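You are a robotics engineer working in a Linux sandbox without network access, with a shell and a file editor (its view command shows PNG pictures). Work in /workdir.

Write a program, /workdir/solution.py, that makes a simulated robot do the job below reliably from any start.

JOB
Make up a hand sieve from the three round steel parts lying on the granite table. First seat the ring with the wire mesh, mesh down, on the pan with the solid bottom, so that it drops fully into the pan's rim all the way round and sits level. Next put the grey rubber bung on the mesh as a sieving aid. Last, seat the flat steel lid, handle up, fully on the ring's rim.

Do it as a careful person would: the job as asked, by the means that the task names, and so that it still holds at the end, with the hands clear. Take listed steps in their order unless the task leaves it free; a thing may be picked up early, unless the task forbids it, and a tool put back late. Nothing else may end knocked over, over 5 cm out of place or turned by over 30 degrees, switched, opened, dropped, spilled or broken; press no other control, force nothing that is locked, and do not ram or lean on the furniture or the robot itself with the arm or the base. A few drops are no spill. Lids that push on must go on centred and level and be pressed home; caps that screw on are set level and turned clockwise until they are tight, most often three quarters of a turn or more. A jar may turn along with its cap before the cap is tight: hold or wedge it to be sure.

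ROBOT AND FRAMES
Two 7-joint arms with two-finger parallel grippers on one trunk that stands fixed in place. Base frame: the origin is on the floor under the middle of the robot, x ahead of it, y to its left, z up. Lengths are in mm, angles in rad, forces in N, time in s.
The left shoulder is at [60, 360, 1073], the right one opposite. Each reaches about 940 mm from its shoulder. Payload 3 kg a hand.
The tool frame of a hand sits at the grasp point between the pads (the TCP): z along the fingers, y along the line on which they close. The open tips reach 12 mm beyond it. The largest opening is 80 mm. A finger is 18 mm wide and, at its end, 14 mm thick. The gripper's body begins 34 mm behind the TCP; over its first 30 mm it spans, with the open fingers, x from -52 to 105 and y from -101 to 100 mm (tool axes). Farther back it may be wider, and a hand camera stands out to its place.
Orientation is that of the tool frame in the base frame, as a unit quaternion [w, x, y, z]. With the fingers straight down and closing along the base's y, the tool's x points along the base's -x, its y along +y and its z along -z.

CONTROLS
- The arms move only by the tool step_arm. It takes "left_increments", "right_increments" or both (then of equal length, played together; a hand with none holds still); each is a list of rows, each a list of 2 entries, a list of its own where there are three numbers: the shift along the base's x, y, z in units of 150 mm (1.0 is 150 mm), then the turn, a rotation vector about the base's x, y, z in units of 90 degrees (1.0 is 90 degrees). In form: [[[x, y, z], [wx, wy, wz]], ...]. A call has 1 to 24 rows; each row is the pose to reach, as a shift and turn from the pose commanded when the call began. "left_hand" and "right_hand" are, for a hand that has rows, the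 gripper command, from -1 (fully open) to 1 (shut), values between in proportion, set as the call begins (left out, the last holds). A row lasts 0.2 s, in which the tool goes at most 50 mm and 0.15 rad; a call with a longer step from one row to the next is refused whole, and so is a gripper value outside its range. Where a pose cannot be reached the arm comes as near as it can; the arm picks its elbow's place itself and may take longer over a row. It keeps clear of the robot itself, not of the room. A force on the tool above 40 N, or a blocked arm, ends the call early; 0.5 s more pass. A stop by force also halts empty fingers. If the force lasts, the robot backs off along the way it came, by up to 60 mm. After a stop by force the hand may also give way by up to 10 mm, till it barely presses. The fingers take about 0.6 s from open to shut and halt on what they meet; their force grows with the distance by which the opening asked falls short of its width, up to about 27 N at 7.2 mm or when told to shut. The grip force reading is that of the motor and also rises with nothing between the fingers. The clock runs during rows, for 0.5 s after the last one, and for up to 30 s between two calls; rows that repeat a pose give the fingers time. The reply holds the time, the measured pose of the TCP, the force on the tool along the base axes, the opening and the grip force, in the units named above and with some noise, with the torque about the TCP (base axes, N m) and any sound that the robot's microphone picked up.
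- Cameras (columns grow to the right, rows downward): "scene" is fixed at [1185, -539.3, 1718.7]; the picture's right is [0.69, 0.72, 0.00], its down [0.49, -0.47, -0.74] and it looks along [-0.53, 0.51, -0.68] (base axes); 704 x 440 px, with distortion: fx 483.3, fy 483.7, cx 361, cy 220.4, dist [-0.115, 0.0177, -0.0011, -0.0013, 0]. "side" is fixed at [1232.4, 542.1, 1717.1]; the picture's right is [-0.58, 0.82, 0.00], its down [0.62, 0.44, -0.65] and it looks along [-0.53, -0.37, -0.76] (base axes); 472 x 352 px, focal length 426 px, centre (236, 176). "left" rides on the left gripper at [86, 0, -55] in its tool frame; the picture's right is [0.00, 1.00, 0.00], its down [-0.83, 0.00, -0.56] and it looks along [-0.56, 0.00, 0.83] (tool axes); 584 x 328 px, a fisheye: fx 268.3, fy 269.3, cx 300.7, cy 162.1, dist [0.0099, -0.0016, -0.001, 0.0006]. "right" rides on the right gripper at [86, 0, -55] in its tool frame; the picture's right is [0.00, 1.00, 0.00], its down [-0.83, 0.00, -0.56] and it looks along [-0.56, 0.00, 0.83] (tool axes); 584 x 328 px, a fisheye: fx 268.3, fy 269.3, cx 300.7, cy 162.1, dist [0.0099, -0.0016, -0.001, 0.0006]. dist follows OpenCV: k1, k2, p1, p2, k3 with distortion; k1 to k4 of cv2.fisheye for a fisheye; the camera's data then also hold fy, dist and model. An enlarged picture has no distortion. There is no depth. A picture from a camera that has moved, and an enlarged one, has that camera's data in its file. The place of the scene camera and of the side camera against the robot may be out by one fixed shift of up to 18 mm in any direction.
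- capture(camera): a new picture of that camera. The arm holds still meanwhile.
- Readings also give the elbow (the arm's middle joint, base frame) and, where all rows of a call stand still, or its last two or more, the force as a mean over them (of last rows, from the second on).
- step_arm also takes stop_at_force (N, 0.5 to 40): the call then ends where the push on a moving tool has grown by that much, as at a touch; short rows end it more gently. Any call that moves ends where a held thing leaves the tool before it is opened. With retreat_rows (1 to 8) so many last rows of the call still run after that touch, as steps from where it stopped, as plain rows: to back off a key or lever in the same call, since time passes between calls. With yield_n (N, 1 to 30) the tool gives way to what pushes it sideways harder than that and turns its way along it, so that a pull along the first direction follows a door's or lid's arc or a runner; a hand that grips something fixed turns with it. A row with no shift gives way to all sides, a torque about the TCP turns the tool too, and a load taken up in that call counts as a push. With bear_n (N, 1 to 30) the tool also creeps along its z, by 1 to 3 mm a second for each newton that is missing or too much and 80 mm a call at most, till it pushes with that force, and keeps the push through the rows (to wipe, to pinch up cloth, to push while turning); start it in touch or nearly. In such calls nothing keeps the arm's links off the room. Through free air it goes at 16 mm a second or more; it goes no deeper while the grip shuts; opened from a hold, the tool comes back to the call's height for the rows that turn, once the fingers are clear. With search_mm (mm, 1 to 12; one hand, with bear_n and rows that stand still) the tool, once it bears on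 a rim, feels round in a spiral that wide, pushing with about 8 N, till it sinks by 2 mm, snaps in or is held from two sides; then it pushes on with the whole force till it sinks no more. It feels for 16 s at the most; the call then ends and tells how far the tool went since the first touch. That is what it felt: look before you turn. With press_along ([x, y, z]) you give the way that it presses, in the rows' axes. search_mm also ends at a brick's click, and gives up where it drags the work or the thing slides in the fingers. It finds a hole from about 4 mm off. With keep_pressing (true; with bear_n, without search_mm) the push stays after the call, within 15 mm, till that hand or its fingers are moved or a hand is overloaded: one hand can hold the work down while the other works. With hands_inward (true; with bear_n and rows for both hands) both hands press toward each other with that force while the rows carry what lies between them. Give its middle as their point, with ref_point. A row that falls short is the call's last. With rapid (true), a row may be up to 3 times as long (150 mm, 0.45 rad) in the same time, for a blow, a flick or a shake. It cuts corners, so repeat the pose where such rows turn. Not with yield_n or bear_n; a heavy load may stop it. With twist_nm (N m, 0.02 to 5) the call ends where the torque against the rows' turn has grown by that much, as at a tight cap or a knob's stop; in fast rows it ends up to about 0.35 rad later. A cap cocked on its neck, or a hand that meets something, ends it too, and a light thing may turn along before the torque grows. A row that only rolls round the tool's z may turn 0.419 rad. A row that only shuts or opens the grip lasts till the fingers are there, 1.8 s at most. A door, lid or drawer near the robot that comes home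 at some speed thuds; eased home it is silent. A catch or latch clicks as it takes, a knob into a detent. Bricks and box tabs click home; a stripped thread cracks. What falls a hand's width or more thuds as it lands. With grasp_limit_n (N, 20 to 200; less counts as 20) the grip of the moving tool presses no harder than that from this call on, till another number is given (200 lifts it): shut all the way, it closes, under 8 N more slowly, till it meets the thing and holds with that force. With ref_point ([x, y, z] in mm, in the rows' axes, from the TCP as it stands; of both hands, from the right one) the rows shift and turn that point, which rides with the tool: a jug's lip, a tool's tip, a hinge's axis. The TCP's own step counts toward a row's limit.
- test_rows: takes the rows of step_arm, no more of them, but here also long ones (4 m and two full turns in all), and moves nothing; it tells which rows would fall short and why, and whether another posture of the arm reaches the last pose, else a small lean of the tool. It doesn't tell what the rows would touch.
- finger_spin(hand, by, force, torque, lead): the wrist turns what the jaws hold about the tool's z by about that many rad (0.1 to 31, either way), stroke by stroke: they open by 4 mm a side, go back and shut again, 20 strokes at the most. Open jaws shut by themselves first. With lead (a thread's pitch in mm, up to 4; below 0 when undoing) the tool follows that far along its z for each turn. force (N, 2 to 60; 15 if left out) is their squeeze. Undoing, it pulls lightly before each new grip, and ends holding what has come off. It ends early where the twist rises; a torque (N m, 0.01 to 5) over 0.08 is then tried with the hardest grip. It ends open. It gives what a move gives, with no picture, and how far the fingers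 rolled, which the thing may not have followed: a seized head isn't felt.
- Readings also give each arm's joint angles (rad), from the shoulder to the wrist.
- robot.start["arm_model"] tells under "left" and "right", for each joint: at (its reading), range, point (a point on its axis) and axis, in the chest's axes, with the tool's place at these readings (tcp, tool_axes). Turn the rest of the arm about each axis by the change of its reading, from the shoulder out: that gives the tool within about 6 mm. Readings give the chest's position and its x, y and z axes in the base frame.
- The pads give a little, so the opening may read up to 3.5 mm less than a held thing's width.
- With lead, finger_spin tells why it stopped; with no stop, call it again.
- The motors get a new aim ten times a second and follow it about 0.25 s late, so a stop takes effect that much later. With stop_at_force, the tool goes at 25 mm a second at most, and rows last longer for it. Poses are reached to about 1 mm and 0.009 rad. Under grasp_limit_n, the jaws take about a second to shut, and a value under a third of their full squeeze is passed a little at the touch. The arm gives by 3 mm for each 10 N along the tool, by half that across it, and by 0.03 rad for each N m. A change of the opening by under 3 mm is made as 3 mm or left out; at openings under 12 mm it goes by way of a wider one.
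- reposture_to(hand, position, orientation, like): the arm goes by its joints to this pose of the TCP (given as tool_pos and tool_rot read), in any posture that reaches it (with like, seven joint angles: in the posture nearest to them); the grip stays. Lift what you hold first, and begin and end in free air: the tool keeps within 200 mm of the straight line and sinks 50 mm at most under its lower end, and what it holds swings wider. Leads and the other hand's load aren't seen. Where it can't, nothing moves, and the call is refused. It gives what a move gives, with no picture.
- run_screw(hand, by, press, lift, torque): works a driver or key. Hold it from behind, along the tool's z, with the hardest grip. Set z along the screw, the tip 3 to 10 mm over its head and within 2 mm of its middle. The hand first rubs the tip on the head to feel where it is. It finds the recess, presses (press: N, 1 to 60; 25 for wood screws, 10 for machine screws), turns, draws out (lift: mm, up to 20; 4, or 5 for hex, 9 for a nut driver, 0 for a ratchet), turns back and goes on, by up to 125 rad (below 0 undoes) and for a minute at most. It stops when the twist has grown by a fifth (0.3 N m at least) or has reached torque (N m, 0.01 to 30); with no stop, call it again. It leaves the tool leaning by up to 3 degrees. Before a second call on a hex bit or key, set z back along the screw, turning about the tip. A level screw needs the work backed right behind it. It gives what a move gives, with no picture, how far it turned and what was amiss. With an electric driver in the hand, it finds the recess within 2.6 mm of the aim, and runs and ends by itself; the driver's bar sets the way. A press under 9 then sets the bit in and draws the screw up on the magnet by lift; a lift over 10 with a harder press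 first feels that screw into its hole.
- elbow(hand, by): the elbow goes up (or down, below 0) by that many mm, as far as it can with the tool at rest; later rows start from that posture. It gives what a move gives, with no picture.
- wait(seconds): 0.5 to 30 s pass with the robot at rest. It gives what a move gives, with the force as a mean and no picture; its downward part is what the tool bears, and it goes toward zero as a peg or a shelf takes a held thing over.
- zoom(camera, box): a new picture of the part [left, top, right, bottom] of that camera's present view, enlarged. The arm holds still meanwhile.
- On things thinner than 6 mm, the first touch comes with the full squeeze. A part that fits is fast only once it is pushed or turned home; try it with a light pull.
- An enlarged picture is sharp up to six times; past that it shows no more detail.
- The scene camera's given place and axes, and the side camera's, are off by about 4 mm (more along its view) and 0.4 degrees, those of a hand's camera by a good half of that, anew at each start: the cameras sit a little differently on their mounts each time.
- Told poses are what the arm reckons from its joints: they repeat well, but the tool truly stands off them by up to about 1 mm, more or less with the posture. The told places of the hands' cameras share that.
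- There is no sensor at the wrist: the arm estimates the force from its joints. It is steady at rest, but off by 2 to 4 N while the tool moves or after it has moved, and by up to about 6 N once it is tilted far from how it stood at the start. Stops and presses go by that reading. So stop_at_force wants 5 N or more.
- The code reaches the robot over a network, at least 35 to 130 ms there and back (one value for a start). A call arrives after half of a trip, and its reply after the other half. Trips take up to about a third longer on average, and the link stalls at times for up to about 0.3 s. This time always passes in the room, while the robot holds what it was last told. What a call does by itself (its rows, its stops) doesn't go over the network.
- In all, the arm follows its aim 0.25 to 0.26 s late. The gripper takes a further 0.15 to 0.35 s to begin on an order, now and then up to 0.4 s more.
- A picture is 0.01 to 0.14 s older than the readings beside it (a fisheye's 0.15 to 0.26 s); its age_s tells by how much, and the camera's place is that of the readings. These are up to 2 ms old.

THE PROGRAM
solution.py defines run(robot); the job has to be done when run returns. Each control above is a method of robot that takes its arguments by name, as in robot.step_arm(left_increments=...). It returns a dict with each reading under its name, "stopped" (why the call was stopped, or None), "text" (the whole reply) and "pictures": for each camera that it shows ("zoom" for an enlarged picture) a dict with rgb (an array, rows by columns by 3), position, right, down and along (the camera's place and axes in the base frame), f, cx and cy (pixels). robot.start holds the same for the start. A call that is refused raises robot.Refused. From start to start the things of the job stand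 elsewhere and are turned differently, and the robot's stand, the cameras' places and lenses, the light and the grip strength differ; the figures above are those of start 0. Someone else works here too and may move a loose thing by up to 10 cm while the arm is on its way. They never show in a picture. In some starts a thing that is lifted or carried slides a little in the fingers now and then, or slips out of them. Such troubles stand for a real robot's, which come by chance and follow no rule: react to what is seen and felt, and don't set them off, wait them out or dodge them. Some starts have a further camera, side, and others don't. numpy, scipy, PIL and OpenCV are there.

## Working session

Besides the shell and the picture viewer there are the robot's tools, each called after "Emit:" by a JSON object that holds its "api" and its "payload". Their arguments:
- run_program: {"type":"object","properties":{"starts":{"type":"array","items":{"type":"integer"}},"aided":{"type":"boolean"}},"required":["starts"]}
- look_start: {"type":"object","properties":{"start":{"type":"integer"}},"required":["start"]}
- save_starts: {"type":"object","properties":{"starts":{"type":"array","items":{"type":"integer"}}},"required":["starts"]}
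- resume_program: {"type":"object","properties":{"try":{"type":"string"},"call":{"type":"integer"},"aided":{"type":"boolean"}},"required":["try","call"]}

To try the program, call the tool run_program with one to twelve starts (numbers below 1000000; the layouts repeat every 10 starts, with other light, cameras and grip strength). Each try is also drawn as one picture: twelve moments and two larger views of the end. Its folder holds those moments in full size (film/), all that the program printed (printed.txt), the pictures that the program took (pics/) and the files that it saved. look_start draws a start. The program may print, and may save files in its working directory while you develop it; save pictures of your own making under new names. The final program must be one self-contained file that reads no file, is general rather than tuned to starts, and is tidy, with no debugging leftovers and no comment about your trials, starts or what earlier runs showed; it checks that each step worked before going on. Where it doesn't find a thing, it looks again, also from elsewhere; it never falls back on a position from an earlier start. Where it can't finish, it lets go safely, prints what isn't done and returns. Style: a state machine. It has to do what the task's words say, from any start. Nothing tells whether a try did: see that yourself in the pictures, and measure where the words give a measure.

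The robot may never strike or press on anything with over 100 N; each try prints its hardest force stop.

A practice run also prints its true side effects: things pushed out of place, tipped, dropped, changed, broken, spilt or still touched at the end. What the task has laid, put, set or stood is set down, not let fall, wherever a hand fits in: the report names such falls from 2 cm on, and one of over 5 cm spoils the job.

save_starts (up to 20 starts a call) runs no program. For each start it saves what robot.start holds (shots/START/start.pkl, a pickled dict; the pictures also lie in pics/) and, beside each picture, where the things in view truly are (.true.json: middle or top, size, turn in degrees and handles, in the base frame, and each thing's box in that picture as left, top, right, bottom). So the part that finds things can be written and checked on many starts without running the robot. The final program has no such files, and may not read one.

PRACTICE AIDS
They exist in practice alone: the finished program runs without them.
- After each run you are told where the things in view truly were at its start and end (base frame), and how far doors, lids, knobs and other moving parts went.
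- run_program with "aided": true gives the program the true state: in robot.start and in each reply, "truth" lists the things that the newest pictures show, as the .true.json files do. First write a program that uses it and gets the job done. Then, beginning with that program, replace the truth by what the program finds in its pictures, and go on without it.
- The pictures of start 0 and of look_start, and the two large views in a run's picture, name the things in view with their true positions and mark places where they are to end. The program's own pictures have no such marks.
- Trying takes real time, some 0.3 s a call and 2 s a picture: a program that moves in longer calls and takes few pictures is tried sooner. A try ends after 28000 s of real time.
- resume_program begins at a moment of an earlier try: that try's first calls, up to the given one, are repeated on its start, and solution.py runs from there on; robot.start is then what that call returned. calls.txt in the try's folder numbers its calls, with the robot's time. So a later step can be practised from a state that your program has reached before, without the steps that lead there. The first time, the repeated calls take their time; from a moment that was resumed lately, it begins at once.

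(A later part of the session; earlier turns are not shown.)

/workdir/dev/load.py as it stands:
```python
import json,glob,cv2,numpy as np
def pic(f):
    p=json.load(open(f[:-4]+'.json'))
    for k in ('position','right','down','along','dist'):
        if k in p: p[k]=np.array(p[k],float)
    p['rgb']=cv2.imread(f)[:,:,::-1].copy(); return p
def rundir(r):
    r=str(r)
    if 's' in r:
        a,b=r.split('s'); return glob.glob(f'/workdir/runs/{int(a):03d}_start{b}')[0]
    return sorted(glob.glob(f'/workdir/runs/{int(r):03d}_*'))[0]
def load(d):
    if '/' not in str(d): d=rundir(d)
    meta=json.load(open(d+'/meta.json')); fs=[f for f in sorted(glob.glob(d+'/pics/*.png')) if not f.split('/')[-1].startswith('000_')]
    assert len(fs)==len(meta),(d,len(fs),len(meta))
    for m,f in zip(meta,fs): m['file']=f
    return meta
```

View /workdir/runs/023_start106/film.png

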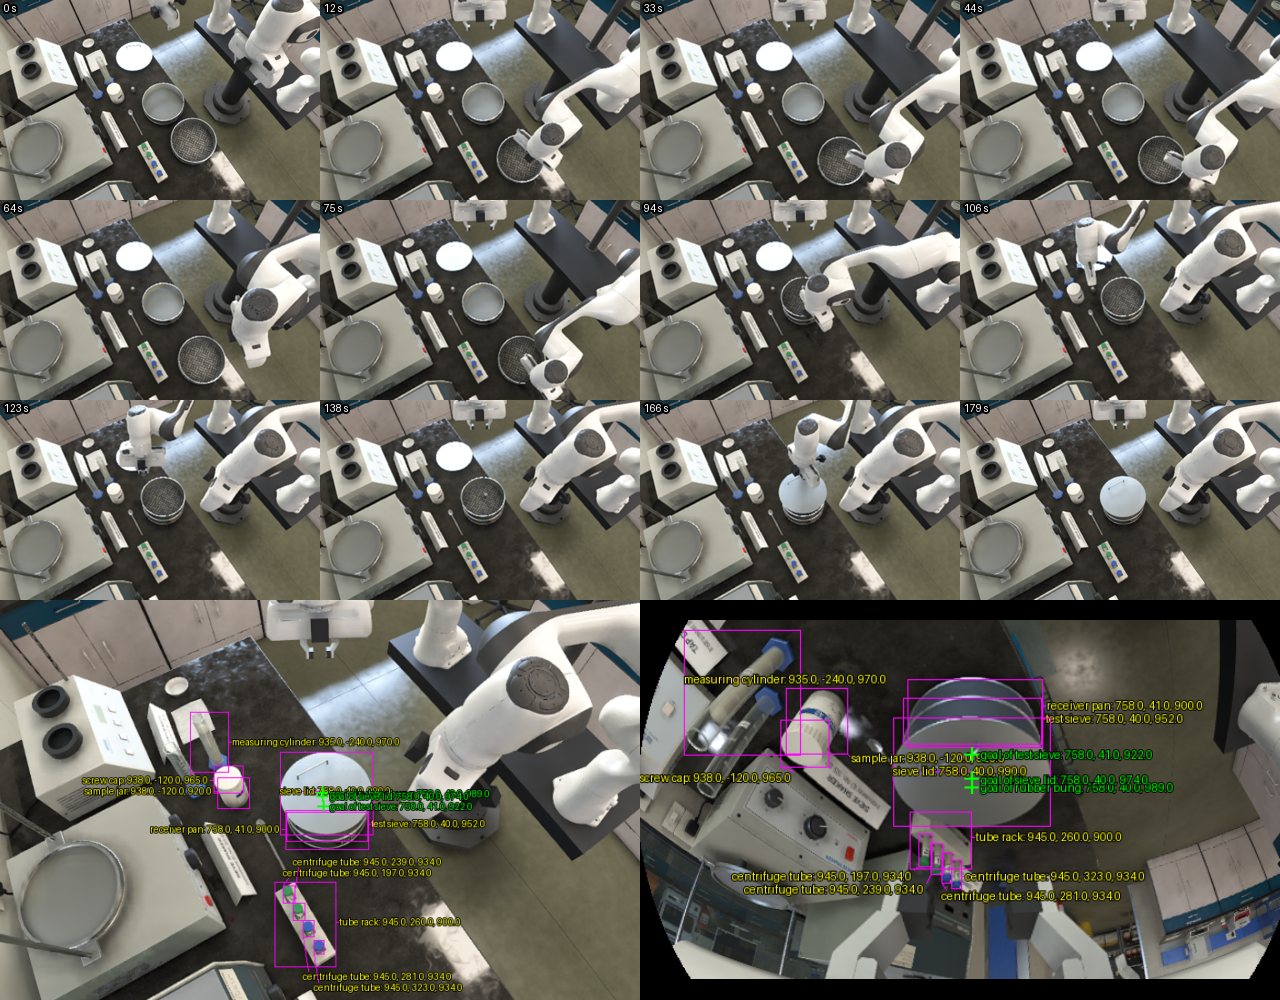

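View /workdir/runs/023_start107/film.png

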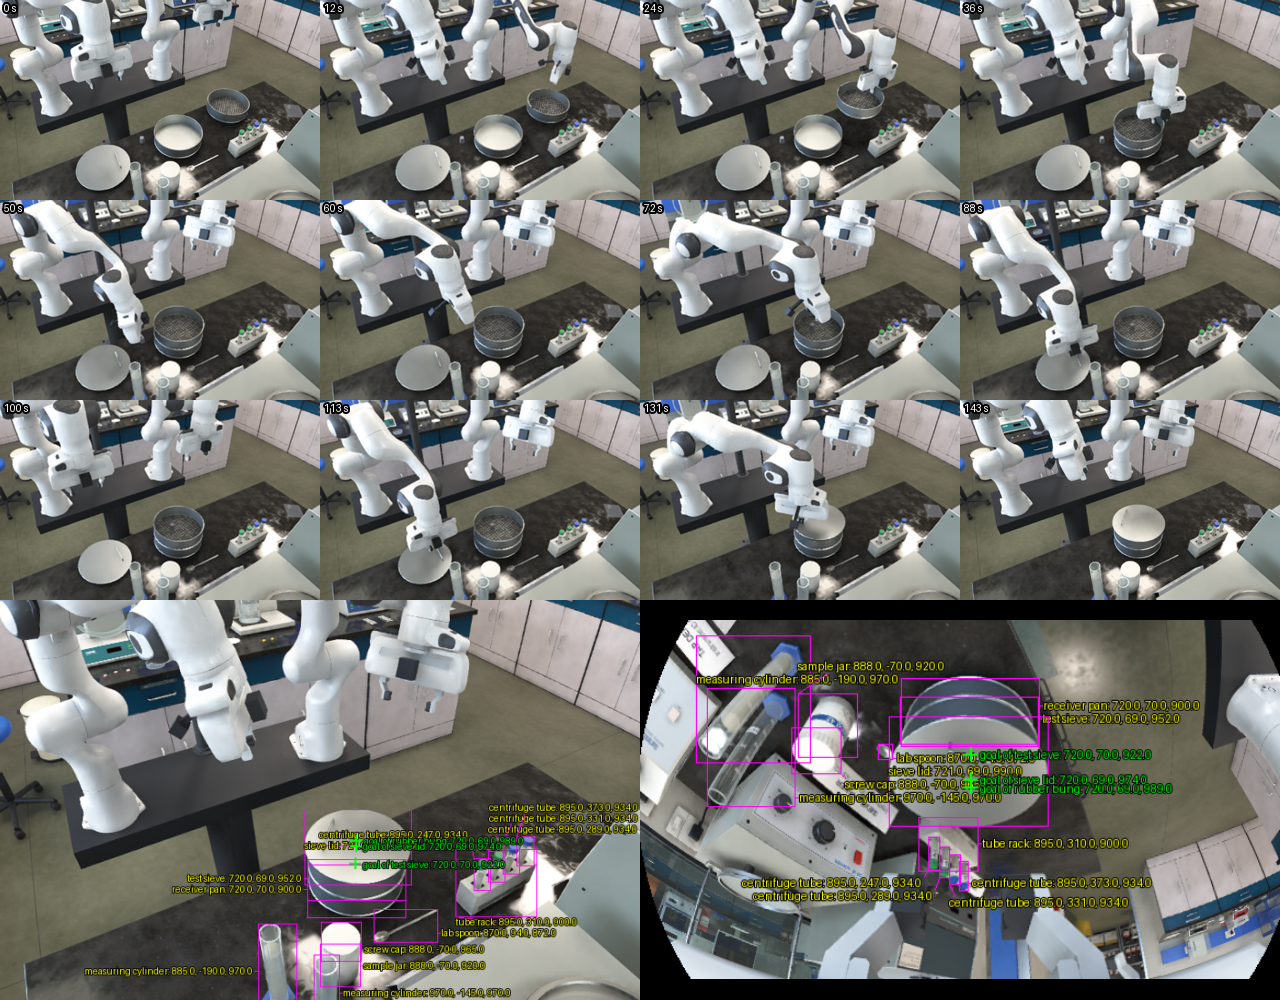

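```bash
cd /workdir; ls runs/023_start106 runs/023_start106/film runs/023_start106/pics; cut -c1-170 runs/023_start106/calls.txt | sed -n 1,45p
```

```text
runs/023_start106:
calls.txt
film
film.png
pics
printed.txt
solution.py

runs/023_start106/film:
00_0s.png
01_12s.png
02_33s.png
03_44s.png
04_64s.png
05_75s.png
06_94s.png
07_106s.png
08_123s.png
09_138s.png
10_166s.png
11_179s.png

runs/023_start106/pics:
000_left.json
000_left.png
000_right.json
000_right.png
000_scene.json
000_scene.png
000_side.json
000_side.png
002_left.json
002_left.png
003_right.json
003_right.png
004_zoom.json
004_zoom.png
007_left.json
007_left.png
018_left.json
018_left.png
019_right.json
019_right.png
020_zoom.json
020_zoom.png
023_left.json
023_left.png
035_left.json
035_left.png
036_right.json
036_right.png
037_zoom.json
037_zoom.png
038_zoom.json
038_zoom.png
039_zoom.json
039_zoom.png
040_zoom.json
040_zoom.png
042_zoom.json
042_zoom.png
043_zoom.json
043_zoom.png
046_left.json
046_left.png
055_right.json
055_right.png
056_zoom.json
056_zoom.png
057_zoom.json
057_zoom.png
059_zoom.json
059_zoom.png
062_zoom.json
062_zoom.png
065_zoom.json
065_zoom.png
071_zoom.json
071_zoom.png
075_right.json
075_right.png
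076_zoom.json
076_zoom.png
085_left.json
085_left.png
095_left.json
095_left.png
096_right.json
096_right.png
097_zoom.json
097_zoom.png
100_right.json
100_right.png
110_left.json
110_left.png
111_zoom.json
111_zoom.png
112_zoom.json
112_zoom.png
114_zoom.json
114_zoom.png
117_zoom.json
117_zoom.png
119_zoom.json
119_zoom.png
122_zoom.json
122_zoom.png
127_zoom.json
127_zoom.png
1 2.0 s step_arm
2 2.1 s capture
3 2.5 s capture
4 5.1 s zoom
5 10.0 s step_arm
6 10.0 s capture
7 11.8 s step_arm
8 13.9 s step_arm
9 15.5 s step_arm
10 17.3 s step_arm
11 19.1 s step_arm
12 20.7 s step_arm
13 24.9 s step_arm
14 25.0 s capture
15 25.6 s capture
16 27.4 s zoom
17 32.6 s step_arm
18 32.7 s capture
19 34.4 s step_arm
20 36.6 s step_arm
21 38.2 s step_arm
22 40.0 s step_arm
23 41.6 s step_arm
24 43.6 s step_arm
25 45.2 s step_arm
26 49.6 s step_arm
27 49.6 s capture
28 50.2 s capture
29 52.8 s zoom
30 53.1 s zoom
31 53.3 s zoom
32 63.8 s zoom
33 64.1 s zoom
34 64.3 s zoom
35 69.0 s step_arm
36 69.1 s capture
37 71.3 s step_arm
38 73.5 s step_arm
39 75.0 s step_arm
40 77.0 s step_arm
41 79.6 s step_arm
42 82.0 s step_arm
43 82.1 s capture
44 82.4 s zoom
45 82.5 s zoom
```

Emit:
{"api": "run_program", "payload": {"starts": [1202,2313,3424,4535,5646,6757,7868,8979,9080,10191,21306,32417], "aided": false}}

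```text
start 1202: the program ran to its end; ended at 147 s after 86 calls; force stops 0; side effects: none; picture: runs/024_start1202/film.png
truly, at the start (base frame, mm): test sieve middle [693.0, 327.0, 900.0], turned -70.0 degrees; pan sieve rim top [693.0, 8.0, 922.0], turned 164.0 degrees; rubber bung middle [701.0, -255.0, 883.0], turned -178.0 degrees; sieve lid middle [715.0, -404.0, 886.0], turned -95.0 degrees; 850 micron sieve rim top [693.0, 327.0, 922.0], turned -154.0 degrees; screw cap middle [888.0, -170.0, 965.0], turned -97.0 degrees; receiver pan middle [693.0, 8.0, 900.0], turned -176.0 degrees
truly, at the end (base frame, mm): test sieve middle [693.0, 8.0, 952.0], turned -107.0 degrees; pan sieve rim top [693.0, 8.0, 922.0], turned 164.0 degrees; rubber bung middle [685.0, -1.0, 944.0], turned -136.0 degrees; sieve lid middle [694.0, 7.0, 990.0], turned -44.0 degrees; 850 micron sieve rim top [693.0, 8.0, 974.0], turned 169.0 degrees; screw cap middle [888.0, -170.0, 965.0], turned -97.0 degrees; receiver pan middle [693.0, 8.0, 900.0], turned -176.0 degrees; centrifuge tube middle [895.0, 189.0, 934.0], turned -92.0 degrees; centrifuge tube middle [895.0, 147.0, 934.0], turned -87.0 degrees; centrifuge tube middle [895.0, 231.0, 934.0], turned -98.0 degrees; centrifuge tube middle [895.0, 273.0, 934.0], turned -93.0 degrees; measuring cylinder middle [885.0, -290.0, 970.0], turned -86.0 degrees; sample jar middle [888.0, -170.0, 920.0], turned -97.0 degrees; tube rack middle [895.0, 210.0, 900.0], turned -90.0 degrees
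truly, parts that move: blue pedestal top drawer slides from 0 (shut) to 400 (open) mm: 0 at the start, 0 to 0 on the way, 0 at the end; centrifuge timer knob turns from 0 (shut) to 120 (open) degrees: 0 at the start, 0 to 0 on the way, 0 at the end; centrifuge speed knob turns from 0 (shut) to 210 (open) degrees: 0 at the start, 0 to 0 on the way, 0 at the end; centrifuge start button slides from 0 (shut) to 2 (open) mm: -0 at the start, -0 to -0 on the way, -0 at the end; blue pedestal second drawer slides from 0 (shut) to 400 (open) mm: 0 at the start, 0 to 0 on the way, 0 at the end; sieve shaker power switch turns from -7 (shut) to 7 (open) degrees: -7 at the start, -7 to -7 on the way, -7 at the end; sieve shaker amplitude knob turns from 0 (shut) to 180 (open) degrees: 0 at the start, 0 to 0 on the way, 0 at the end; tapped density tester on button slides from 0 (shut) to 2 (open) mm: -0 at the start, -0 to -0 on the way, -0 at the end
Setback with the bung (sight): stopped in row 7 (right hand): the held thing left the tool; the commanded pose is now the measured one
The hand sieve is made up.

start 2313: the program ran to its end; ended at 117 s after 69 calls; force stops 0; side effects: none; picture: runs/024_start2313/film.png
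truly, at the start (base frame, mm): test sieve middle [744.0, 403.0, 900.0], turned 25.0 degrees; pan sieve rim top [767.0, 52.0, 922.0], turned -19.0 degrees; rubber bung middle [720.0, -173.0, 883.0], turned -26.0 degrees; sieve lid middle [722.0, -416.0, 886.0], turned 92.0 degrees; 850 micron sieve rim top [744.0, 403.0, 922.0], turned -59.0 degrees
truly, at the end (base frame, mm): test sieve middle [768.0, 52.0, 952.0], turned -15.0 degrees; pan sieve rim top [767.0, 52.0, 922.0], turned -19.0 degrees; rubber bung middle [728.0, 26.0, 947.0], turned -11.0 degrees; sieve lid middle [768.0, 51.0, 990.0], turned 0.0 degrees; 850 micron sieve rim top [768.0, 52.0, 974.0], turned -99.0 degrees; screw cap middle [938.0, -120.0, 965.0], turned -97.0 degrees; receiver pan middle [767.0, 52.0, 900.0], turned 1.0 degrees; centrifuge tube middle [945.0, 239.0, 934.0], turned -92.0 degrees; centrifuge tube middle [945.0, 197.0, 934.0], turned -87.0 degrees; centrifuge tube middle [945.0, 281.0, 934.0], turned -98.0 degrees; measuring cylinder middle [935.0, -240.0, 970.0], turned -86.0 degrees; centrifuge tube middle [945.0, 323.0, 934.0], turned -93.0 degrees; sample jar middle [938.0, -120.0, 920.0], turned -97.0 degrees; tube rack middle [945.0, 260.0, 900.0], turned -90.0 degrees; measuring cylinder middle [1020.0, -195.0, 970.0], turned -95.0 degrees
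truly, parts that move: blue pedestal top drawer slides from 0 (shut) to 400 (open) mm: 0 at the start, 0 to 0 on the way, 0 at the end; centrifuge timer knob turns from 0 (shut) to 120 (open) degrees: 0 at the start, 0 to 0 on the way, 0 at the end; centrifuge start button slides from 0 (shut) to 2 (open) mm: -0 at the start, -0 to -0 on the way, -0 at the end; blue pedestal second drawer slides from 0 (shut) to 400 (open) mm: 0 at the start, 0 to 0 on the way, 0 at the end; centrifuge speed knob turns from 0 (shut) to 210 (open) degrees: 0 at the start, 0 to 0 on the way, 0 at the end; sieve shaker power switch turns from -7 (shut) to 7 (open) degrees: -7 at the start, -7 to -7 on the way, -7 at the end; sieve shaker amplitude knob turns from 0 (shut) to 180 (open) degrees: 0 at the start, 0 to 0 on the way, 0 at the end; sieve shaker timer knob turns from 0 (shut) to 240 (open) degrees: 0 at the start, 0 to 0 on the way, 0 at the end
The hand sieve is made up.

start 3424: the program ran to its end; ended at 167 s after 94 calls; force stops 0; side effects: none; picture: runs/024_start3424/film.png
truly, at the start (base frame, mm): test sieve middle [698.0, 330.0, 900.0], turned -32.0 degrees; pan sieve rim top [695.0, -45.0, 922.0], turned -5.0 degrees; rubber bung middle [633.0, -217.0, 883.0], turned 49.0 degrees; sieve lid middle [720.0, -370.0, 886.0], turned 180.0 degrees; 850 micron sieve rim top [698.0, 330.0, 922.0], turned -116.0 degrees; receiver pan middle [695.0, -45.0, 900.0], turned 15.0 degrees; screw cap middle [888.0, -170.0, 965.0], turned -97.0 degrees; sample jar middle [888.0, -170.0, 920.0], turned -97.0 degrees; measuring cylinder middle [885.0, -290.0, 970.0], turned -86.0 degrees; centrifuge tube middle [895.0, 273.0, 934.0], turned -93.0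 degrees; centrifuge tube middle [895.0, 231.0, 934.0], turned -98.0 degrees; centrifuge tube middle [895.0, 189.0, 934.0], turned -92.0 degrees; centrifuge tube middle [895.0, 147.0, 934.0], turned -87.0 degrees; lab spoon middle [870.0, -6.0, 872.0], turned -92.0 degrees; tube rack middle [895.0, 210.0, 900.0], turned -90.0 degrees
truly, at the end (base frame, mm): test sieve middle [695.0, -45.0, 952.0], turned -66.0 degrees; pan sieve rim top [695.0, -45.0, 922.0], turned -5.0 degrees; rubber bung middle [696.0, -45.0, 947.0], turned 94.0 degrees; sieve lid middle [695.0, -45.0, 990.0], turned -30.0 degrees; 850 micron sieve rim top [695.0, -45.0, 974.0], turned -150.0 degrees; screw cap middle [888.0, -170.0, 965.0], turned -97.0 degrees; receiver pan middle [695.0, -45.0, 900.0], turned 15.0 degrees; centrifuge tube middle [895.0, 147.0, 934.0], turned -87.0 degrees; measuring cylinder middle [885.0, -290.0, 970.0], turned -86.0 degrees; centrifuge tube middle [895.0, 189.0, 934.0], turned -92.0 degrees; centrifuge tube middle [895.0, 231.0, 934.0], turned -98.0 degrees; sample jar middle [888.0, -170.0, 920.0], turned -97.0 degrees; centrifuge tube middle [895.0, 273.0, 934.0], turned -93.0 degrees; tube rack middle [895.0, 210.0, 900.0], turned -90.0 degrees
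truly, parts that move: blue pedestal top drawer slides from 0 (shut) to 400 (open) mm: 0 at the start, 0 to 0 on the way, 0 at the end; centrifuge timer knob turns from 0 (shut) to 120 (open) degrees: 0 at the start, 0 to 0 on the way, 0 at the end; centrifuge speed knob turns from 0 (shut) to 210 (open) degrees: 0 at the start, 0 to 0 on the way, 0 at the end; centrifuge start button slides from 0 (shut) to 2 (open) mm: -0 at the start, -0 to -0 on the way, -0 at the end; blue pedestal second drawer slides from 0 (shut) to 400 (open) mm: 0 at the start, 0 to 0 on the way, 0 at the end; sieve shaker power switch turns from -7 (shut) to 7 (open) degrees: -7 at the start, -7 to -7 on the way, -7 at the end; sieve shaker timer knob turns from 0 (shut) to 240 (open) degrees: 0 at the start, 0 to 0 on the way, 0 at the end; sieve shaker amplitude knob turns from 0 (shut) to 180 (open) degrees: 0 at the start, 0 to 0 on the way, 0 at the end
Setback with the lid (sight): stopped in row 6 (right hand): the held thing left the tool; the commanded pose is now the measured one
Setback with the lid (grasp): the fingers stand 0.0 mm apart and have no firm hold of it
The hand sieve is made up.

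start 4535: the program ran to its end; ended at 128 s after 75 calls; force stops 0; side effects: none; picture: runs/024_start4535/film.png
truly, at the start (base frame, mm): test sieve middle [648.0, 383.0, 900.0], turned -29.0 degrees; pan sieve rim top [664.0, 86.0, 922.0], turned -97.0 degrees; rubber bung middle [726.0, -114.0, 883.0], turned -47.0 degrees; sieve lid middle [647.0, -343.0, 886.0], turned -1.0 degrees; 850 micron sieve rim top [648.0, 383.0, 922.0], turned -113.0 degrees; screw cap middle [838.0, -120.0, 965.0], turned -97.0 degrees; measuring cylinder middle [835.0, -240.0, 970.0], turned -86.0 degrees; sample jar middle [838.0, -120.0, 920.0], turned -97.0 degrees; receiver pan middle [664.0, 86.0, 900.0], turned -77.0 degrees; centrifuge tube middle [845.0, 323.0, 934.0], turned -93.0 degrees; lab spoon middle [820.0, 44.0, 872.0], turned -92.0 degrees; measuring cylinder middle [920.0, -195.0, 970.0], turned -95.0 degrees; centrifuge tube middle [845.0, 281.0, 934.0], turned -98.0 degrees; centrifuge tube middle [845.0, 239.0, 934.0], turned -92.0 degrees; tube rack middle [845.0, 260.0, 900.0], turned -90.0 degrees; centrifuge tube middle [845.0, 197.0, 934.0], turned -87.0 degrees
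truly, at the end (base frame, mm): test sieve middle [664.0, 85.0, 952.0], turned -67.0 degrees; pan sieve rim top [664.0, 86.0, 922.0], turned -97.0 degrees; rubber bung middle [663.0, 89.0, 947.0], turned -62.0 degrees; sieve lid middle [664.0, 84.0, 990.0], turned 45.0 degrees; 850 micron sieve rim top [664.0, 85.0, 974.0], turned -151.0 degrees; screw cap middle [838.0, -120.0, 965.0], turned -97.0 degrees; receiver pan middle [664.0, 86.0, 900.0], turned -77.0 degrees; centrifuge tube middle [845.0, 239.0, 934.0], turned -92.0 degrees; centrifuge tube middle [845.0, 281.0, 934.0], turned -98.0 degrees; centrifuge tube middle [845.0, 197.0, 934.0], turned -87.0 degrees; centrifuge tube middle [845.0, 323.0, 934.0], turned -93.0 degrees; sample jar middle [838.0, -120.0, 920.0], turned -97.0 degrees; measuring cylinder middle [835.0, -240.0, 970.0], turned -86.0 degrees; tube rack middle [845.0, 260.0, 900.0], turned -90.0 degrees; lab spoon middle [820.0, 44.0, 872.0], turned -92.0 degrees
truly, parts that move: blue pedestal top drawer slides from 0 (shut) to 400 (open) mm: 0 at the start, 0 to 0 on the way, 0 at the end; centrifuge timer knob turns from 0 (shut) to 120 (open) degrees: 0 at the start, 0 to 0 on the way, 0 at the end; centrifuge speed knob turns from 0 (shut) to 210 (open) degrees: 0 at the start, 0 to 0 on the way, 0 at the end; blue pedestal second drawer slides from 0 (shut) to 400 (open) mm: 0 at the start, 0 to 0 on the way, 0 at the end; sieve shaker power switch turns from -7 (shut) to 7 (open) degrees: -7 at the start, -7 to -7 on the way, -7 at the end; sieve shaker timer knob turns from 0 (shut) to 240 (open) degrees: 0 at the start, 0 to 0 on the way, 0 at the end; sieve shaker amplitude knob turns from 0 (shut) to 180 (open) degrees: 0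 at the start, 0 to 0 on the way, 0 at the end
Setback with the ring (approach): it is no longer where it was seen
The hand sieve is made up.

start 5646: the program ran to its end; ended at 175 s after 99 calls; force stops 0; side effects: none; picture: runs/024_start5646/film.png
truly, at the start (base frame, mm): test sieve middle [740.0, 274.0, 900.0], turned 90.0 degrees; pan sieve rim top [758.0, 41.0, 922.0], turned 160.0 degrees; rubber bung middle [847.0, -120.0, 883.0], turned -18.0 degrees; sieve lid middle [739.0, -317.0, 886.0], turned -24.0 degrees; 850 micron sieve rim top [740.0, 274.0, 922.0], turned 6.0 degrees; centrifuge tube middle [945.0, 323.0, 934.0], turned -93.0 degrees; centrifuge tube middle [945.0, 281.0, 934.0], turned -98.0 degrees; centrifuge tube middle [945.0, 239.0, 934.0], turned -92.0 degrees; receiver pan middle [758.0, 41.0, 900.0], turned -180.0 degrees; centrifuge tube middle [945.0, 197.0, 934.0], turned -87.0 degrees; tube rack middle [945.0, 260.0, 900.0], turned -90.0 degrees
truly, at the end (base frame, mm): test sieve middle [758.0, 41.0, 952.0], turned 82.0 degrees; pan sieve rim top [758.0, 41.0, 922.0], turned 160.0 degrees; rubber bung middle [739.0, 35.0, 947.0], turned -77.0 degrees; sieve lid middle [759.0, 41.0, 990.0], turned 15.0 degrees; 850 micron sieve rim top [758.0, 41.0, 974.0], turned -2.0 degrees; screw cap middle [938.0, -120.0, 965.0], turned -97.0 degrees; receiver pan middle [758.0, 41.0, 900.0], turned -180.0 degrees; centrifuge tube middle [945.0, 197.0, 934.0], turned -87.0 degrees; centrifuge tube middle [945.0, 239.0, 934.0], turned -92.0 degrees; centrifuge tube middle [945.0, 281.0, 934.0], turned -98.0 degrees; measuring cylinder middle [935.0, -240.0, 970.0], turned -86.0 degrees; centrifuge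 tube middle [945.0, 323.0, 934.0], turned -93.0 degrees; sample jar middle [938.0, -120.0, 920.0], turned -97.0 degrees; tube rack middle [945.0, 260.0, 900.0], turned -90.0 degrees
truly, parts that move: blue pedestal top drawer slides from 0 (shut) to 400 (open) mm: 0 at the start, 0 to 0 on the way, 0 at the end; centrifuge speed knob turns from 0 (shut) to 210 (open) degrees: 0 at the start, 0 to 0 on the way, 0 at the end; centrifuge timer knob turns from 0 (shut) to 120 (open) degrees: 0 at the start, 0 to 0 on the way, 0 at the end; centrifuge start button slides from 0 (shut) to 2 (open) mm: -0 at the start, -0 to -0 on the way, -0 at the end; blue pedestal second drawer slides from 0 (shut) to 400 (open) mm: 0 at the start, 0 to 0 on the way, 0 at the end; centrifuge power switch turns from -7 (shut) to 7 (open) degrees: -7 at the start, -7 to -7 on the way, -7 at the end; sieve shaker power switch turns from -7 (shut) to 7 (open) degrees: -7 at the start, -7 to -7 on the way, -7 at the end; sieve shaker amplitude knob turns from 0 (shut) to 180 (open) degrees: 0 at the start, 0 to 0 on the way, 0 at the end
Setback with the ring (grasp): the hand met something on its way down
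Setback with the ring (sight): stopped in row 8 (left hand): the held thing left the tool; the commanded pose is now the measured one
The hand sieve is made up.

start 6757: the program ran to its end; ended at 121 s after 69 calls; force stops 0; side effects: none; picture: runs/024_start6757/film.png
truly, at the start (base frame, mm): test sieve middle [675.0, 390.0, 900.0], turned -79.0 degrees; pan sieve rim top [720.0, 70.0, 922.0], turned 160.0 degrees; rubber bung middle [649.0, -66.0, 883.0], turned -119.0 degrees; sieve lid middle [694.0, -255.0, 886.0], turned 175.0 degrees; 850 micron sieve rim top [675.0, 390.0, 922.0], turned -163.0 degrees; receiver pan middle [720.0, 70.0, 900.0], turned -180.0 degrees; screw cap middle [888.0, -70.0, 965.0], turned -97.0 degrees; measuring cylinder middle [885.0, -190.0, 970.0], turned -86.0 degrees; sample jar middle [888.0, -70.0, 920.0], turned -97.0 degrees
truly, at the end (base frame, mm): test sieve middle [720.0, 70.0, 952.0], turned -118.0 degrees; pan sieve rim top [720.0, 70.0, 922.0], turned 160.0 degrees; rubber bung middle [699.0, 52.0, 947.0], turned -89.0 degrees; sieve lid middle [719.0, 70.0, 990.0], turned -45.0 degrees; 850 micron sieve rim top [720.0, 70.0, 974.0], turned 158.0 degrees; screw cap middle [888.0, -70.0, 965.0], turned -97.0 degrees; centrifuge tube middle [895.0, 247.0, 934.0], turned -87.0 degrees; receiver pan middle [720.0, 70.0, 900.0], turned -180.0 degrees; centrifuge tube middle [895.0, 289.0, 934.0], turned -92.0 degrees; measuring cylinder middle [885.0, -190.0, 970.0], turned -86.0 degrees; centrifuge tube middle [895.0, 331.0, 934.0], turned -98.0 degrees; sample jar middle [888.0, -70.0, 920.0], turned -97.0 degrees; centrifuge tube middle [895.0, 373.0, 934.0], turned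 -93.0 degrees; tube rack middle [895.0, 310.0, 900.0], turned -90.0 degrees; measuring cylinder middle [970.0, -145.0, 970.0], turned -95.0 degrees
truly, parts that move: blue pedestal top drawer slides from 0 (shut) to 400 (open) mm: 0 at the start, 0 to 0 on the way, 0 at the end; centrifuge timer knob turns from 0 (shut) to 120 (open) degrees: 0 at the start, 0 to 0 on the way, 0 at the end; blue pedestal second drawer slides from 0 (shut) to 400 (open) mm: 0 at the start, 0 to 0 on the way, 0 at the end; centrifuge speed knob turns from 0 (shut) to 210 (open) degrees: 0 at the start, 0 to 0 on the way, 0 at the end; sieve shaker power switch turns from -7 (shut) to 7 (open) degrees: -7 at the start, -7 to -7 on the way, -7 at the end; sieve shaker amplitude knob turns from 0 (shut) to 180 (open) degrees: 0 at the start, 0 to 0 on the way, 0 at the end; sieve shaker timer knob turns from 0 (shut) to 240 (open) degrees: 0 at the start, 0 to 0 on the way, 0 at the end
The hand sieve is made up.

start 7868: the program ran to its end; ended at 113 s after 69 calls; force stops 0; side effects: none; picture: runs/024_start7868/film.png
truly, at the start (base frame, mm): test sieve middle [701.0, 257.0, 900.0], turned 97.0 degrees; pan sieve rim top [720.0, 20.0, 922.0], turned 160.0 degrees; rubber bung middle [694.0, -165.0, 883.0], turned -79.0 degrees; sieve lid middle [720.0, -320.0, 886.0], turned 180.0 degrees; 850 micron sieve rim top [701.0, 257.0, 922.0], turned 13.0 degrees; receiver pan middle [720.0, 20.0, 900.0], turned 180.0 degrees; screw cap middle [888.0, -120.0, 965.0], turned -97.0 degrees
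truly, at the end (base frame, mm): test sieve middle [721.0, 19.0, 952.0], turned 62.0 degrees; pan sieve rim top [720.0, 20.0, 922.0], turned 160.0 degrees; rubber bung middle [721.0, 21.0, 947.0], turned -64.0 degrees; sieve lid middle [722.0, 19.0, 990.0], turned -30.0 degrees; 850 micron sieve rim top [721.0, 19.0, 974.0], turned -22.0 degrees; screw cap middle [888.0, -120.0, 965.0], turned -97.0 degrees; centrifuge tube middle [895.0, 197.0, 934.0], turned -87.0 degrees; receiver pan middle [720.0, 20.0, 900.0], turned 180.0 degrees; centrifuge tube middle [895.0, 239.0, 934.0], turned -92.0 degrees; measuring cylinder middle [885.0, -240.0, 970.0], turned -86.0 degrees; centrifuge tube middle [895.0, 281.0, 934.0], turned -98.0 degrees; sample jar middle [888.0, -120.0, 920.0], turned -97.0 degrees; centrifuge tube middle [895.0, 323.0, 934.0], turned -93.0 degrees; tube rack middle [895.0, 260.0, 900.0], turned -90.0 degrees; measuring cylinder middle [970.0, -195.0, 970.0], turned -95.0 degrees
truly, parts that move: blue pedestal top drawer slides from 0 (shut) to 400 (open) mm: 0 at the start, 0 to 0 on the way, 0 at the end; centrifuge speed knob turns from 0 (shut) to 210 (open) degrees: 0 at the start, 0 to 0 on the way, 0 at the end; centrifuge timer knob turns from 0 (shut) to 120 (open) degrees: 0 at the start, 0 to 0 on the way, 0 at the end; blue pedestal second drawer slides from 0 (shut) to 400 (open) mm: 0 at the start, 0 to 0 on the way, 0 at the end; sieve shaker power switch turns from -7 (shut) to 7 (open) degrees: -7 at the start, -7 to -7 on the way, -7 at the end; sieve shaker amplitude knob turns from 0 (shut) to 180 (open) degrees: 0 at the start, 0 to 0 on the way, 0 at the end; sieve shaker timer knob turns from 0 (shut) to 240 (open) degrees: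 0 at the start, 0 to 0 on the way, 0 at the end; tapped density tester on button slides from 0 (shut) to 2 (open) mm: -0 at the start, -0 to -0 on the way, -0 at the end
The hand sieve is made up.

start 8979: the program ran to its end; ended at 120 s after 69 calls; force stops 0; side effects: none; picture: runs/024_start8979/film.png
truly, at the start (base frame, mm): test sieve middle [755.0, 230.0, 900.0], turned 94.0 degrees; pan sieve rim top [743.0, -9.0, 922.0], turned -27.0 degrees; rubber bung middle [730.0, -292.0, 883.0], turned -147.0 degrees; sieve lid middle [724.0, -442.0, 886.0], turned -178.0 degrees; 850 micron sieve rim top [755.0, 230.0, 922.0], turned 10.0 degrees; measuring cylinder middle [935.0, -240.0, 970.0], turned -86.0 degrees; receiver pan middle [743.0, -9.0, 900.0], turned -7.0 degrees; screw cap middle [938.0, -120.0, 965.0], turned -97.0 degrees; sample jar middle [938.0, -120.0, 920.0], turned -97.0 degrees
truly, at the end (base frame, mm): test sieve middle [743.0, -10.0, 952.0], turned 77.0 degrees; pan sieve rim top [743.0, -9.0, 922.0], turned -27.0 degrees; rubber bung middle [742.0, -11.0, 947.0], turned -117.0 degrees; sieve lid middle [744.0, -10.0, 990.0], turned -45.0 degrees; 850 micron sieve rim top [743.0, -10.0, 974.0], turned -7.0 degrees; screw cap middle [938.0, -120.0, 965.0], turned -97.0 degrees; receiver pan middle [743.0, -9.0, 900.0], turned -7.0 degrees; measuring cylinder middle [935.0, -240.0, 970.0], turned -86.0 degrees; centrifuge tube middle [945.0, 197.0, 934.0], turned -87.0 degrees; centrifuge tube middle [945.0, 239.0, 934.0], turned -92.0 degrees; centrifuge tube middle [945.0, 281.0, 934.0], turned -98.0 degrees; sample jar middle [938.0, -120.0, 920.0], turned -97.0 degrees; centrifuge tube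 middle [945.0, 323.0, 934.0], turned -93.0 degrees; tube rack middle [945.0, 260.0, 900.0], turned -90.0 degrees
truly, parts that move: blue pedestal top drawer slides from 0 (shut) to 400 (open) mm: 0 at the start, 0 to 0 on the way, 0 at the end; centrifuge speed knob turns from 0 (shut) to 210 (open) degrees: 0 at the start, 0 to 0 on the way, 0 at the end; centrifuge timer knob turns from 0 (shut) to 120 (open) degrees: 0 at the start, 0 to 0 on the way, 0 at the end; blue pedestal second drawer slides from 0 (shut) to 400 (open) mm: 0 at the start, 0 to 0 on the way, 0 at the end; sieve shaker timer knob turns from 0 (shut) to 240 (open) degrees: 0 at the start, 0 to 0 on the way, 0 at the end; tapped density tester on button slides from 0 (shut) to 2 (open) mm: -0 at the start, -0 to -0 on the way, -0 at the end; sieve shaker amplitude knob turns from 0 (shut) to 180 (open) degrees: 0 at the start, 0 to 0 on the way, 0 at the end
The hand sieve is made up.

start 9080: the program ran to its end; ended at 143 s after 84 calls; force stops 0; side effects: none; picture: runs/024_start9080/film.png
truly, at the start (base frame, mm): test sieve middle [724.0, 441.0, 900.0], turned 1.0 degrees; pan sieve rim top [777.0, 91.0, 922.0], turned 143.0 degrees; rubber bung middle [673.0, -115.0, 883.0], turned -97.0 degrees; sieve lid middle [728.0, -375.0, 886.0], turned -168.0 degrees; 850 micron sieve rim top [724.0, 441.0, 922.0], turned -83.0 degrees; screw cap middle [938.0, -120.0, 965.0], turned -97.0 degrees; receiver pan middle [777.0, 91.0, 900.0], turned 163.0 degrees; measuring cylinder middle [935.0, -240.0, 970.0], turned -86.0 degrees; sample jar middle [938.0, -120.0, 920.0], turned -97.0 degrees
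truly, at the end (base frame, mm): test sieve middle [778.0, 91.0, 952.0], turned -10.0 degrees; pan sieve rim top [777.0, 91.0, 922.0], turned 143.0 degrees; rubber bung middle [760.0, 78.0, 947.0], turned -97.0 degrees; sieve lid middle [779.0, 91.0, 990.0], turned -89.0 degrees; 850 micron sieve rim top [778.0, 91.0, 974.0], turned -94.0 degrees; screw cap middle [938.0, -120.0, 965.0], turned -97.0 degrees; centrifuge tube middle [945.0, 239.0, 934.0], turned -92.0 degrees; centrifuge tube middle [945.0, 281.0, 934.0], turned -98.0 degrees; centrifuge tube middle [945.0, 197.0, 934.0], turned -87.0 degrees; centrifuge tube middle [945.0, 323.0, 934.0], turned -93.0 degrees; receiver pan middle [777.0, 91.0, 900.0], turned 163.0 degrees; sample jar middle [938.0, -120.0, 920.0], turned -97.0 degrees; measuring cylinder middle [935.0, -240.0, 970.0], turned -86.0 degrees; tube rack middle [945.0, 260.0, 900.0], turned -90.0 degrees; lab spoon middle [920.0, 45.0, 872.0], turned -92.0 degrees; measuring cylinder middle [1020.0, -195.0, 970.0], turned -95.0 degrees
truly, parts that move: blue pedestal top drawer slides from 0 (shut) to 400 (open) mm: 0 at the start, 0 to 0 on the way, 0 at the end; centrifuge start button slides from 0 (shut) to 2 (open) mm: -0 at the start, -0 to -0 on the way, -0 at the end; centrifuge timer knob turns from 0 (shut) to 120 (open) degrees: 0 at the start, 0 to 0 on the way, 0 at the end; blue pedestal second drawer slides from 0 (shut) to 400 (open) mm: 0 at the start, 0 to 0 on the way, 0 at the end; sieve shaker power switch turns from -7 (shut) to 7 (open) degrees: -7 at the start, -7 to -7 on the way, -7 at the end; centrifuge speed knob turns from 0 (shut) to 210 (open) degrees: 0 at the start, 0 to 0 on the way, 0 at the end; sieve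 shaker timer knob turns from 0 (shut) to 240 (open) degrees: 0 at the start, 0 to 0 on the way, 0 at the end
Setback with the lid (sight): stopped in row 5 (right hand): the held thing left the tool; the commanded pose is now the measured one
The hand sieve is made up.

start 10191: the program ran to its end; ended at 142 s after 82 calls; force stops 0; side effects: none; picture: runs/024_start10191/film.png
truly, at the start (base frame, mm): test sieve middle [750.0, 388.0, 900.0], turned 52.0 degrees; pan sieve rim top [754.0, 18.0, 922.0], turned 84.0 degrees; rubber bung middle [784.0, -171.0, 883.0], turned -138.0 degrees; sieve lid middle [770.0, -320.0, 886.0], turned -180.0 degrees; 850 micron sieve rim top [750.0, 388.0, 922.0], turned -32.0 degrees
truly, at the end (base frame, mm): test sieve middle [754.0, 18.0, 952.0], turned 26.0 degrees; pan sieve rim top [754.0, 18.0, 922.0], turned 84.0 degrees; rubber bung middle [733.0, 6.0, 947.0], turned -123.0 degrees; sieve lid middle [753.0, 18.0, 990.0], turned -45.0 degrees; 850 micron sieve rim top [754.0, 18.0, 974.0], turned -58.0 degrees; screw cap middle [938.0, -120.0, 965.0], turned -97.0 degrees; receiver pan middle [754.0, 18.0, 900.0], turned 104.0 degrees; centrifuge tube middle [945.0, 197.0, 934.0], turned -87.0 degrees; centrifuge tube middle [945.0, 239.0, 934.0], turned -92.0 degrees; measuring cylinder middle [935.0, -240.0, 970.0], turned -86.0 degrees; centrifuge tube middle [945.0, 281.0, 934.0], turned -98.0 degrees; sample jar middle [938.0, -120.0, 920.0], turned -97.0 degrees; centrifuge tube middle [945.0, 323.0, 934.0], turned -93.0 degrees; tube rack middle [945.0, 260.0, 900.0], turned -90.0 degrees
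truly, parts that move: blue pedestal top drawer slides from 0 (shut) to 400 (open) mm: 0 at the start, 0 to 0 on the way, 0 at the end; centrifuge timer knob turns from 0 (shut) to 120 (open) degrees: 0 at the start, 0 to 0 on the way, 0 at the end; centrifuge speed knob turns from 0 (shut) to 210 (open) degrees: 0 at the start, 0 to 0 on the way, 0 at the end; centrifuge start button slides from 0 (shut) to 2 (open) mm: -0 at the start, -0 to -0 on the way, -0 at the end; blue pedestal second drawer slides from 0 (shut) to 400 (open) mm: 0 at the start, 0 to 0 on the way, 0 at the end; sieve shaker power switch turns from -7 (shut) to 7 (open) degrees: -7 at the start, -7 to -7 on the way, -7 at the end; sieve shaker amplitude knob turns from 0 (shut) to 180 (open) degrees: 0 at the start, 0 to 0 on the way, 0 at the end; sieve shaker timer knob turns from 0 (shut) to 240 (open) degrees: 0 at the start, 0 to 0 on the way, 0 at the end
Setback with the ring (sight): stopped in row 9 (left hand): the held thing left the tool; the commanded pose is now the measured one
The hand sieve is made up.

start 21306: the program ran to its end; ended at 117 s after 73 calls; force stops 0; side effects: none; picture: runs/024_start21306/film.png
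truly, at the start (base frame, mm): test sieve middle [740.0, 274.0, 900.0], turned 90.0 degrees; pan sieve rim top [758.0, 41.0, 922.0], turned 160.0 degrees; rubber bung middle [847.0, -120.0, 883.0], turned -18.0 degrees; sieve lid middle [739.0, -317.0, 886.0], turned -24.0 degrees; 850 micron sieve rim top [740.0, 274.0, 922.0], turned 6.0 degrees; measuring cylinder middle [935.0, -240.0, 970.0], turned -86.0 degrees; screw cap middle [938.0, -120.0, 965.0], turned -97.0 degrees; sample jar middle [938.0, -120.0, 920.0], turned -97.0 degrees; receiver pan middle [758.0, 41.0, 900.0], turned -180.0 degrees; measuring cylinder middle [1020.0, -195.0, 970.0], turned -95.0 degrees; lint free wipe middle [941.0, -414.0, 871.0], its own corners [[995.0, -349.0, 871.0], [897.0, -349.0, 871.0], [889.0, -477.0, 872.0], [987.0, -478.0, 871.0]], 100% lying open
truly, at the end (base frame, mm): test sieve middle [758.0, 40.0, 952.0], turned 62.0 degrees; pan sieve rim top [758.0, 41.0, 922.0], turned 160.0 degrees; rubber bung middle [739.0, 30.0, 947.0], turned 55.0 degrees; sieve lid middle [758.0, 40.0, 990.0], turned -1.0 degrees; 850 micron sieve rim top [758.0, 40.0, 974.0], turned -22.0 degrees; screw cap middle [938.0, -120.0, 965.0], turned -97.0 degrees; receiver pan middle [758.0, 41.0, 900.0], turned -180.0 degrees; centrifuge tube middle [945.0, 197.0, 934.0], turned -87.0 degrees; centrifuge tube middle [945.0, 239.0, 934.0], turned -92.0 degrees; centrifuge tube middle [945.0, 281.0, 934.0], turned -98.0 degrees; measuring cylinder middle [935.0, -240.0, 970.0], turned -86.0 degrees; centrifuge tube middle [945.0, 323.0, 934.0], turned -93.0 degrees; sample jar middle [938.0, -120.0, 920.0], turned -97.0 degrees; tube rack middle [945.0, 260.0, 900.0], turned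 -90.0 degrees
truly, parts that move: blue pedestal top drawer slides from 0 (shut) to 400 (open) mm: 0 at the start, 0 to 0 on the way, 0 at the end; centrifuge speed knob turns from 0 (shut) to 210 (open) degrees: 0 at the start, 0 to 0 on the way, 0 at the end; centrifuge timer knob turns from 0 (shut) to 120 (open) degrees: 0 at the start, 0 to 0 on the way, 0 at the end; blue pedestal second drawer slides from 0 (shut) to 400 (open) mm: 0 at the start, 0 to 0 on the way, 0 at the end; sieve shaker power switch turns from -7 (shut) to 7 (open) degrees: -7 at the start, -7 to -7 on the way, -7 at the end; sieve shaker amplitude knob turns from 0 (shut) to 180 (open) degrees: 0 at the start, 0 to 0 on the way, 0 at the end; sieve shaker timer knob turns from 0 (shut) to 240 (open) degrees: 0 at the start, 0 to 0 on the way, 0 at the end
The hand sieve is made up.

start 32417: the program ran to its end; ended at 114 s after 71 calls; force stops 0; side effects: none; picture: runs/024_start32417/film.png
truly, at the start (base frame, mm): test sieve middle [675.0, 390.0, 900.0], turned -79.0 degrees; pan sieve rim top [720.0, 70.0, 922.0], turned 160.0 degrees; rubber bung middle [649.0, -66.0, 883.0], turned -119.0 degrees; sieve lid middle [694.0, -255.0, 886.0], turned 175.0 degrees; 850 micron sieve rim top [675.0, 390.0, 922.0], turned -163.0 degrees; screw cap middle [888.0, -70.0, 965.0], turned -97.0 degrees; receiver pan middle [720.0, 70.0, 900.0], turned -180.0 degrees; measuring cylinder middle [885.0, -190.0, 970.0], turned -86.0 degrees; sample jar middle [888.0, -70.0, 920.0], turned -97.0 degrees; measuring cylinder middle [970.0, -145.0, 970.0], turned -95.0 degrees; lab spoon middle [870.0, 95.0, 872.0], turned -92.0 degrees; centrifuge tube middle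 [895.0, 373.0, 934.0], turned -93.0 degrees; centrifuge tube middle [895.0, 331.0, 934.0], turned -98.0 degrees; sieve shaker amplitude knob middle [1039.0, -28.0, 972.0], turned to 0.0 degrees (shut 0.0, open 180.0); centrifuge tube middle [895.0, 289.0, 934.0], turned -92.0 degrees
truly, at the end (base frame, mm): test sieve middle [720.0, 70.0, 952.0], turned -118.0 degrees; pan sieve rim top [720.0, 70.0, 922.0], turned 160.0 degrees; rubber bung middle [701.0, 55.0, 947.0], turned -88.0 degrees; sieve lid middle [720.0, 70.0, 990.0], turned -44.0 degrees; 850 micron sieve rim top [720.0, 70.0, 974.0], turned 158.0 degrees; screw cap middle [888.0, -70.0, 965.0], turned -97.0 degrees; centrifuge tube middle [895.0, 247.0, 934.0], turned -87.0 degrees; receiver pan middle [720.0, 70.0, 900.0], turned 180.0 degrees; centrifuge tube middle [895.0, 289.0, 934.0], turned -92.0 degrees; measuring cylinder middle [885.0, -190.0, 970.0], turned -86.0 degrees; centrifuge tube middle [895.0, 331.0, 934.0], turned -98.0 degrees; sample jar middle [888.0, -70.0, 920.0], turned -97.0 degrees; centrifuge tube middle [895.0, 373.0, 934.0], turned -93.0 degrees; tube rack middle [895.0, 310.0, 900.0], turned -90.0 degrees; measuring cylinder middle [970.0, -145.0, 970.0], turned -95.0 degrees
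truly, parts that move: sieve shaker amplitude knob turns from 0 (shut) to 180 (open) degrees: 0 at the start, 0 to 0 on the way, 0 at the end; blue pedestal top drawer slides from 0 (shut) to 400 (open) mm: 0 at the start, 0 to 0 on the way, 0 at the end; centrifuge timer knob turns from 0 (shut) to 120 (open) degrees: 0 at the start, 0 to 0 on the way, 0 at the end; blue pedestal second drawer slides from 0 (shut) to 400 (open) mm: 0 at the start, 0 to 0 on the way, 0 at the end; centrifuge speed knob turns from 0 (shut) to 210 (open) degrees: 0 at the start, 0 to 0 on the way, 0 at the end; sieve shaker power switch turns from -7 (shut) to 7 (open) degrees: -7 at the start, -7 to -7 on the way, -7 at the end; sieve shaker timer knob turns from 0 (shut) to 240 (open) degrees: 0 at the start, 0 to 0 on the way, 0 at the end
The hand sieve is made up.
```

```bash
cd /workdir; cmp solution.py dev/final.py && cmp solution.py runs/024_start1202/solution.py && echo "solution.py is the tried final build"; for s in 1202 4535 5646; do echo "== $s"; cat runs/024_start$s/printed.txt; ls runs/024_start$s/pics | grep png | tr '\n' ' '; echo; done; cat dev/pics.py
```

```text
solution.py is the tried final build
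== 1202
Setback with the bung (sight): stopped in row 7 (right hand): the held thing left the tool; the commanded pose is now the measured one
The hand sieve is made up.
000_left.png 000_right.png 000_scene.png 000_side.png 002_left.png 003_right.png 004_zoom.png 008_left.png 017_right.png 018_zoom.png 019_zoom.png 021_zoom.png 024_zoom.png 027_zoom.png 033_zoom.png 035_right.png 036_zoom.png 050_left.png 051_right.png 052_zoom.png 053_zoom.png 054_zoom.png 057_right.png 058_zoom.png 067_left.png 078_left.png 079_right.png 080_zoom.png 082_right.png 093_left.png 094_zoom.png 095_zoom.png 097_zoom.png 099_zoom.png 103_zoom.png 108_zoom.png 
== 4535
Setback with the ring (approach): it is no longer where it was seen
The hand sieve is made up.
000_left.png 000_right.png 000_scene.png 000_side.png 002_left.png 003_right.png 004_zoom.png 008_left.png 010_left.png 011_right.png 013_zoom.png 016_left.png 025_right.png 026_zoom.png 027_zoom.png 029_zoom.png 032_zoom.png 035_zoom.png 041_zoom.png 044_right.png 045_zoom.png 054_left.png 065_left.png 066_right.png 067_zoom.png 070_right.png 080_left.png 081_zoom.png 082_zoom.png 085_zoom.png 087_zoom.png 090_zoom.png 095_zoom.png 
== 5646
Setback with the ring (grasp): the hand met something on its way down
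Setback with the ring (sight): stopped in row 8 (left hand): the held thing left the tool; the commanded pose is now the measured one
The hand sieve is made up.
000_left.png 000_right.png 000_scene.png 000_side.png 002_left.png 003_right.png 004_zoom.png 007_left.png 013_left.png 014_right.png 015_zoom.png 018_left.png 030_left.png 031_right.png 032_zoom.png 033_zoom.png 034_zoom.png 035_zoom.png 037_zoom.png 038_zoom.png 041_left.png 050_right.png 051_zoom.png 052_zoom.png 054_zoom.png 057_zoom.png 060_zoom.png 066_zoom.png 070_right.png 071_zoom.png 080_left.png 090_left.png 091_right.png 092_zoom.png 096_right.png 106_left.png 107_zoom.png 108_zoom.png 110_zoom.png 113_zoom.png 115_zoom.png 118_zoom.png 123_zoom.png 
# pics.py out.png cols width run:idx,idx ... 
import sys,os,glob; sys.path.insert(0,'/workdir/dev')
from load import *
out='/workdir/v/'+sys.argv[1]; cols=int(sys.argv[2]); W=int(sys.argv[3])
if os.path.exists(out): os.remove(out)
ims=[]
for a in sys.argv[4:]:
    r,ix=a.split(':'); M=load(r)
    for i in ix.split(','):
        m=M[int(i)]; im=cv2.imread(m['file']); h=int(im.shape[0]*W/im.shape[1]); im=cv2.resize(im,(W,h),interpolation=cv2.INTER_AREA if W<im.shape[1] else cv2.INTER_CUBIC)
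        cv2.putText(im,f"{r}:{i} {m['tag']}",(3,14),0,0.45,(0,255,255),1); ims.append(im)
rows=[]
for k in range(0,len(ims),cols):
    row=ims[k:k+cols]; H=max(i.shape[0] for i in row); row=[cv2.copyMakeBorder(i,0,H-i.shape[0],0,0,0) for i in row]
    while len(row)<cols: row.append(np.zeros_like(row[0]))
    rows.append(np.hstack(row))
cv2.imwrite(out,np.vstack(rows))
```

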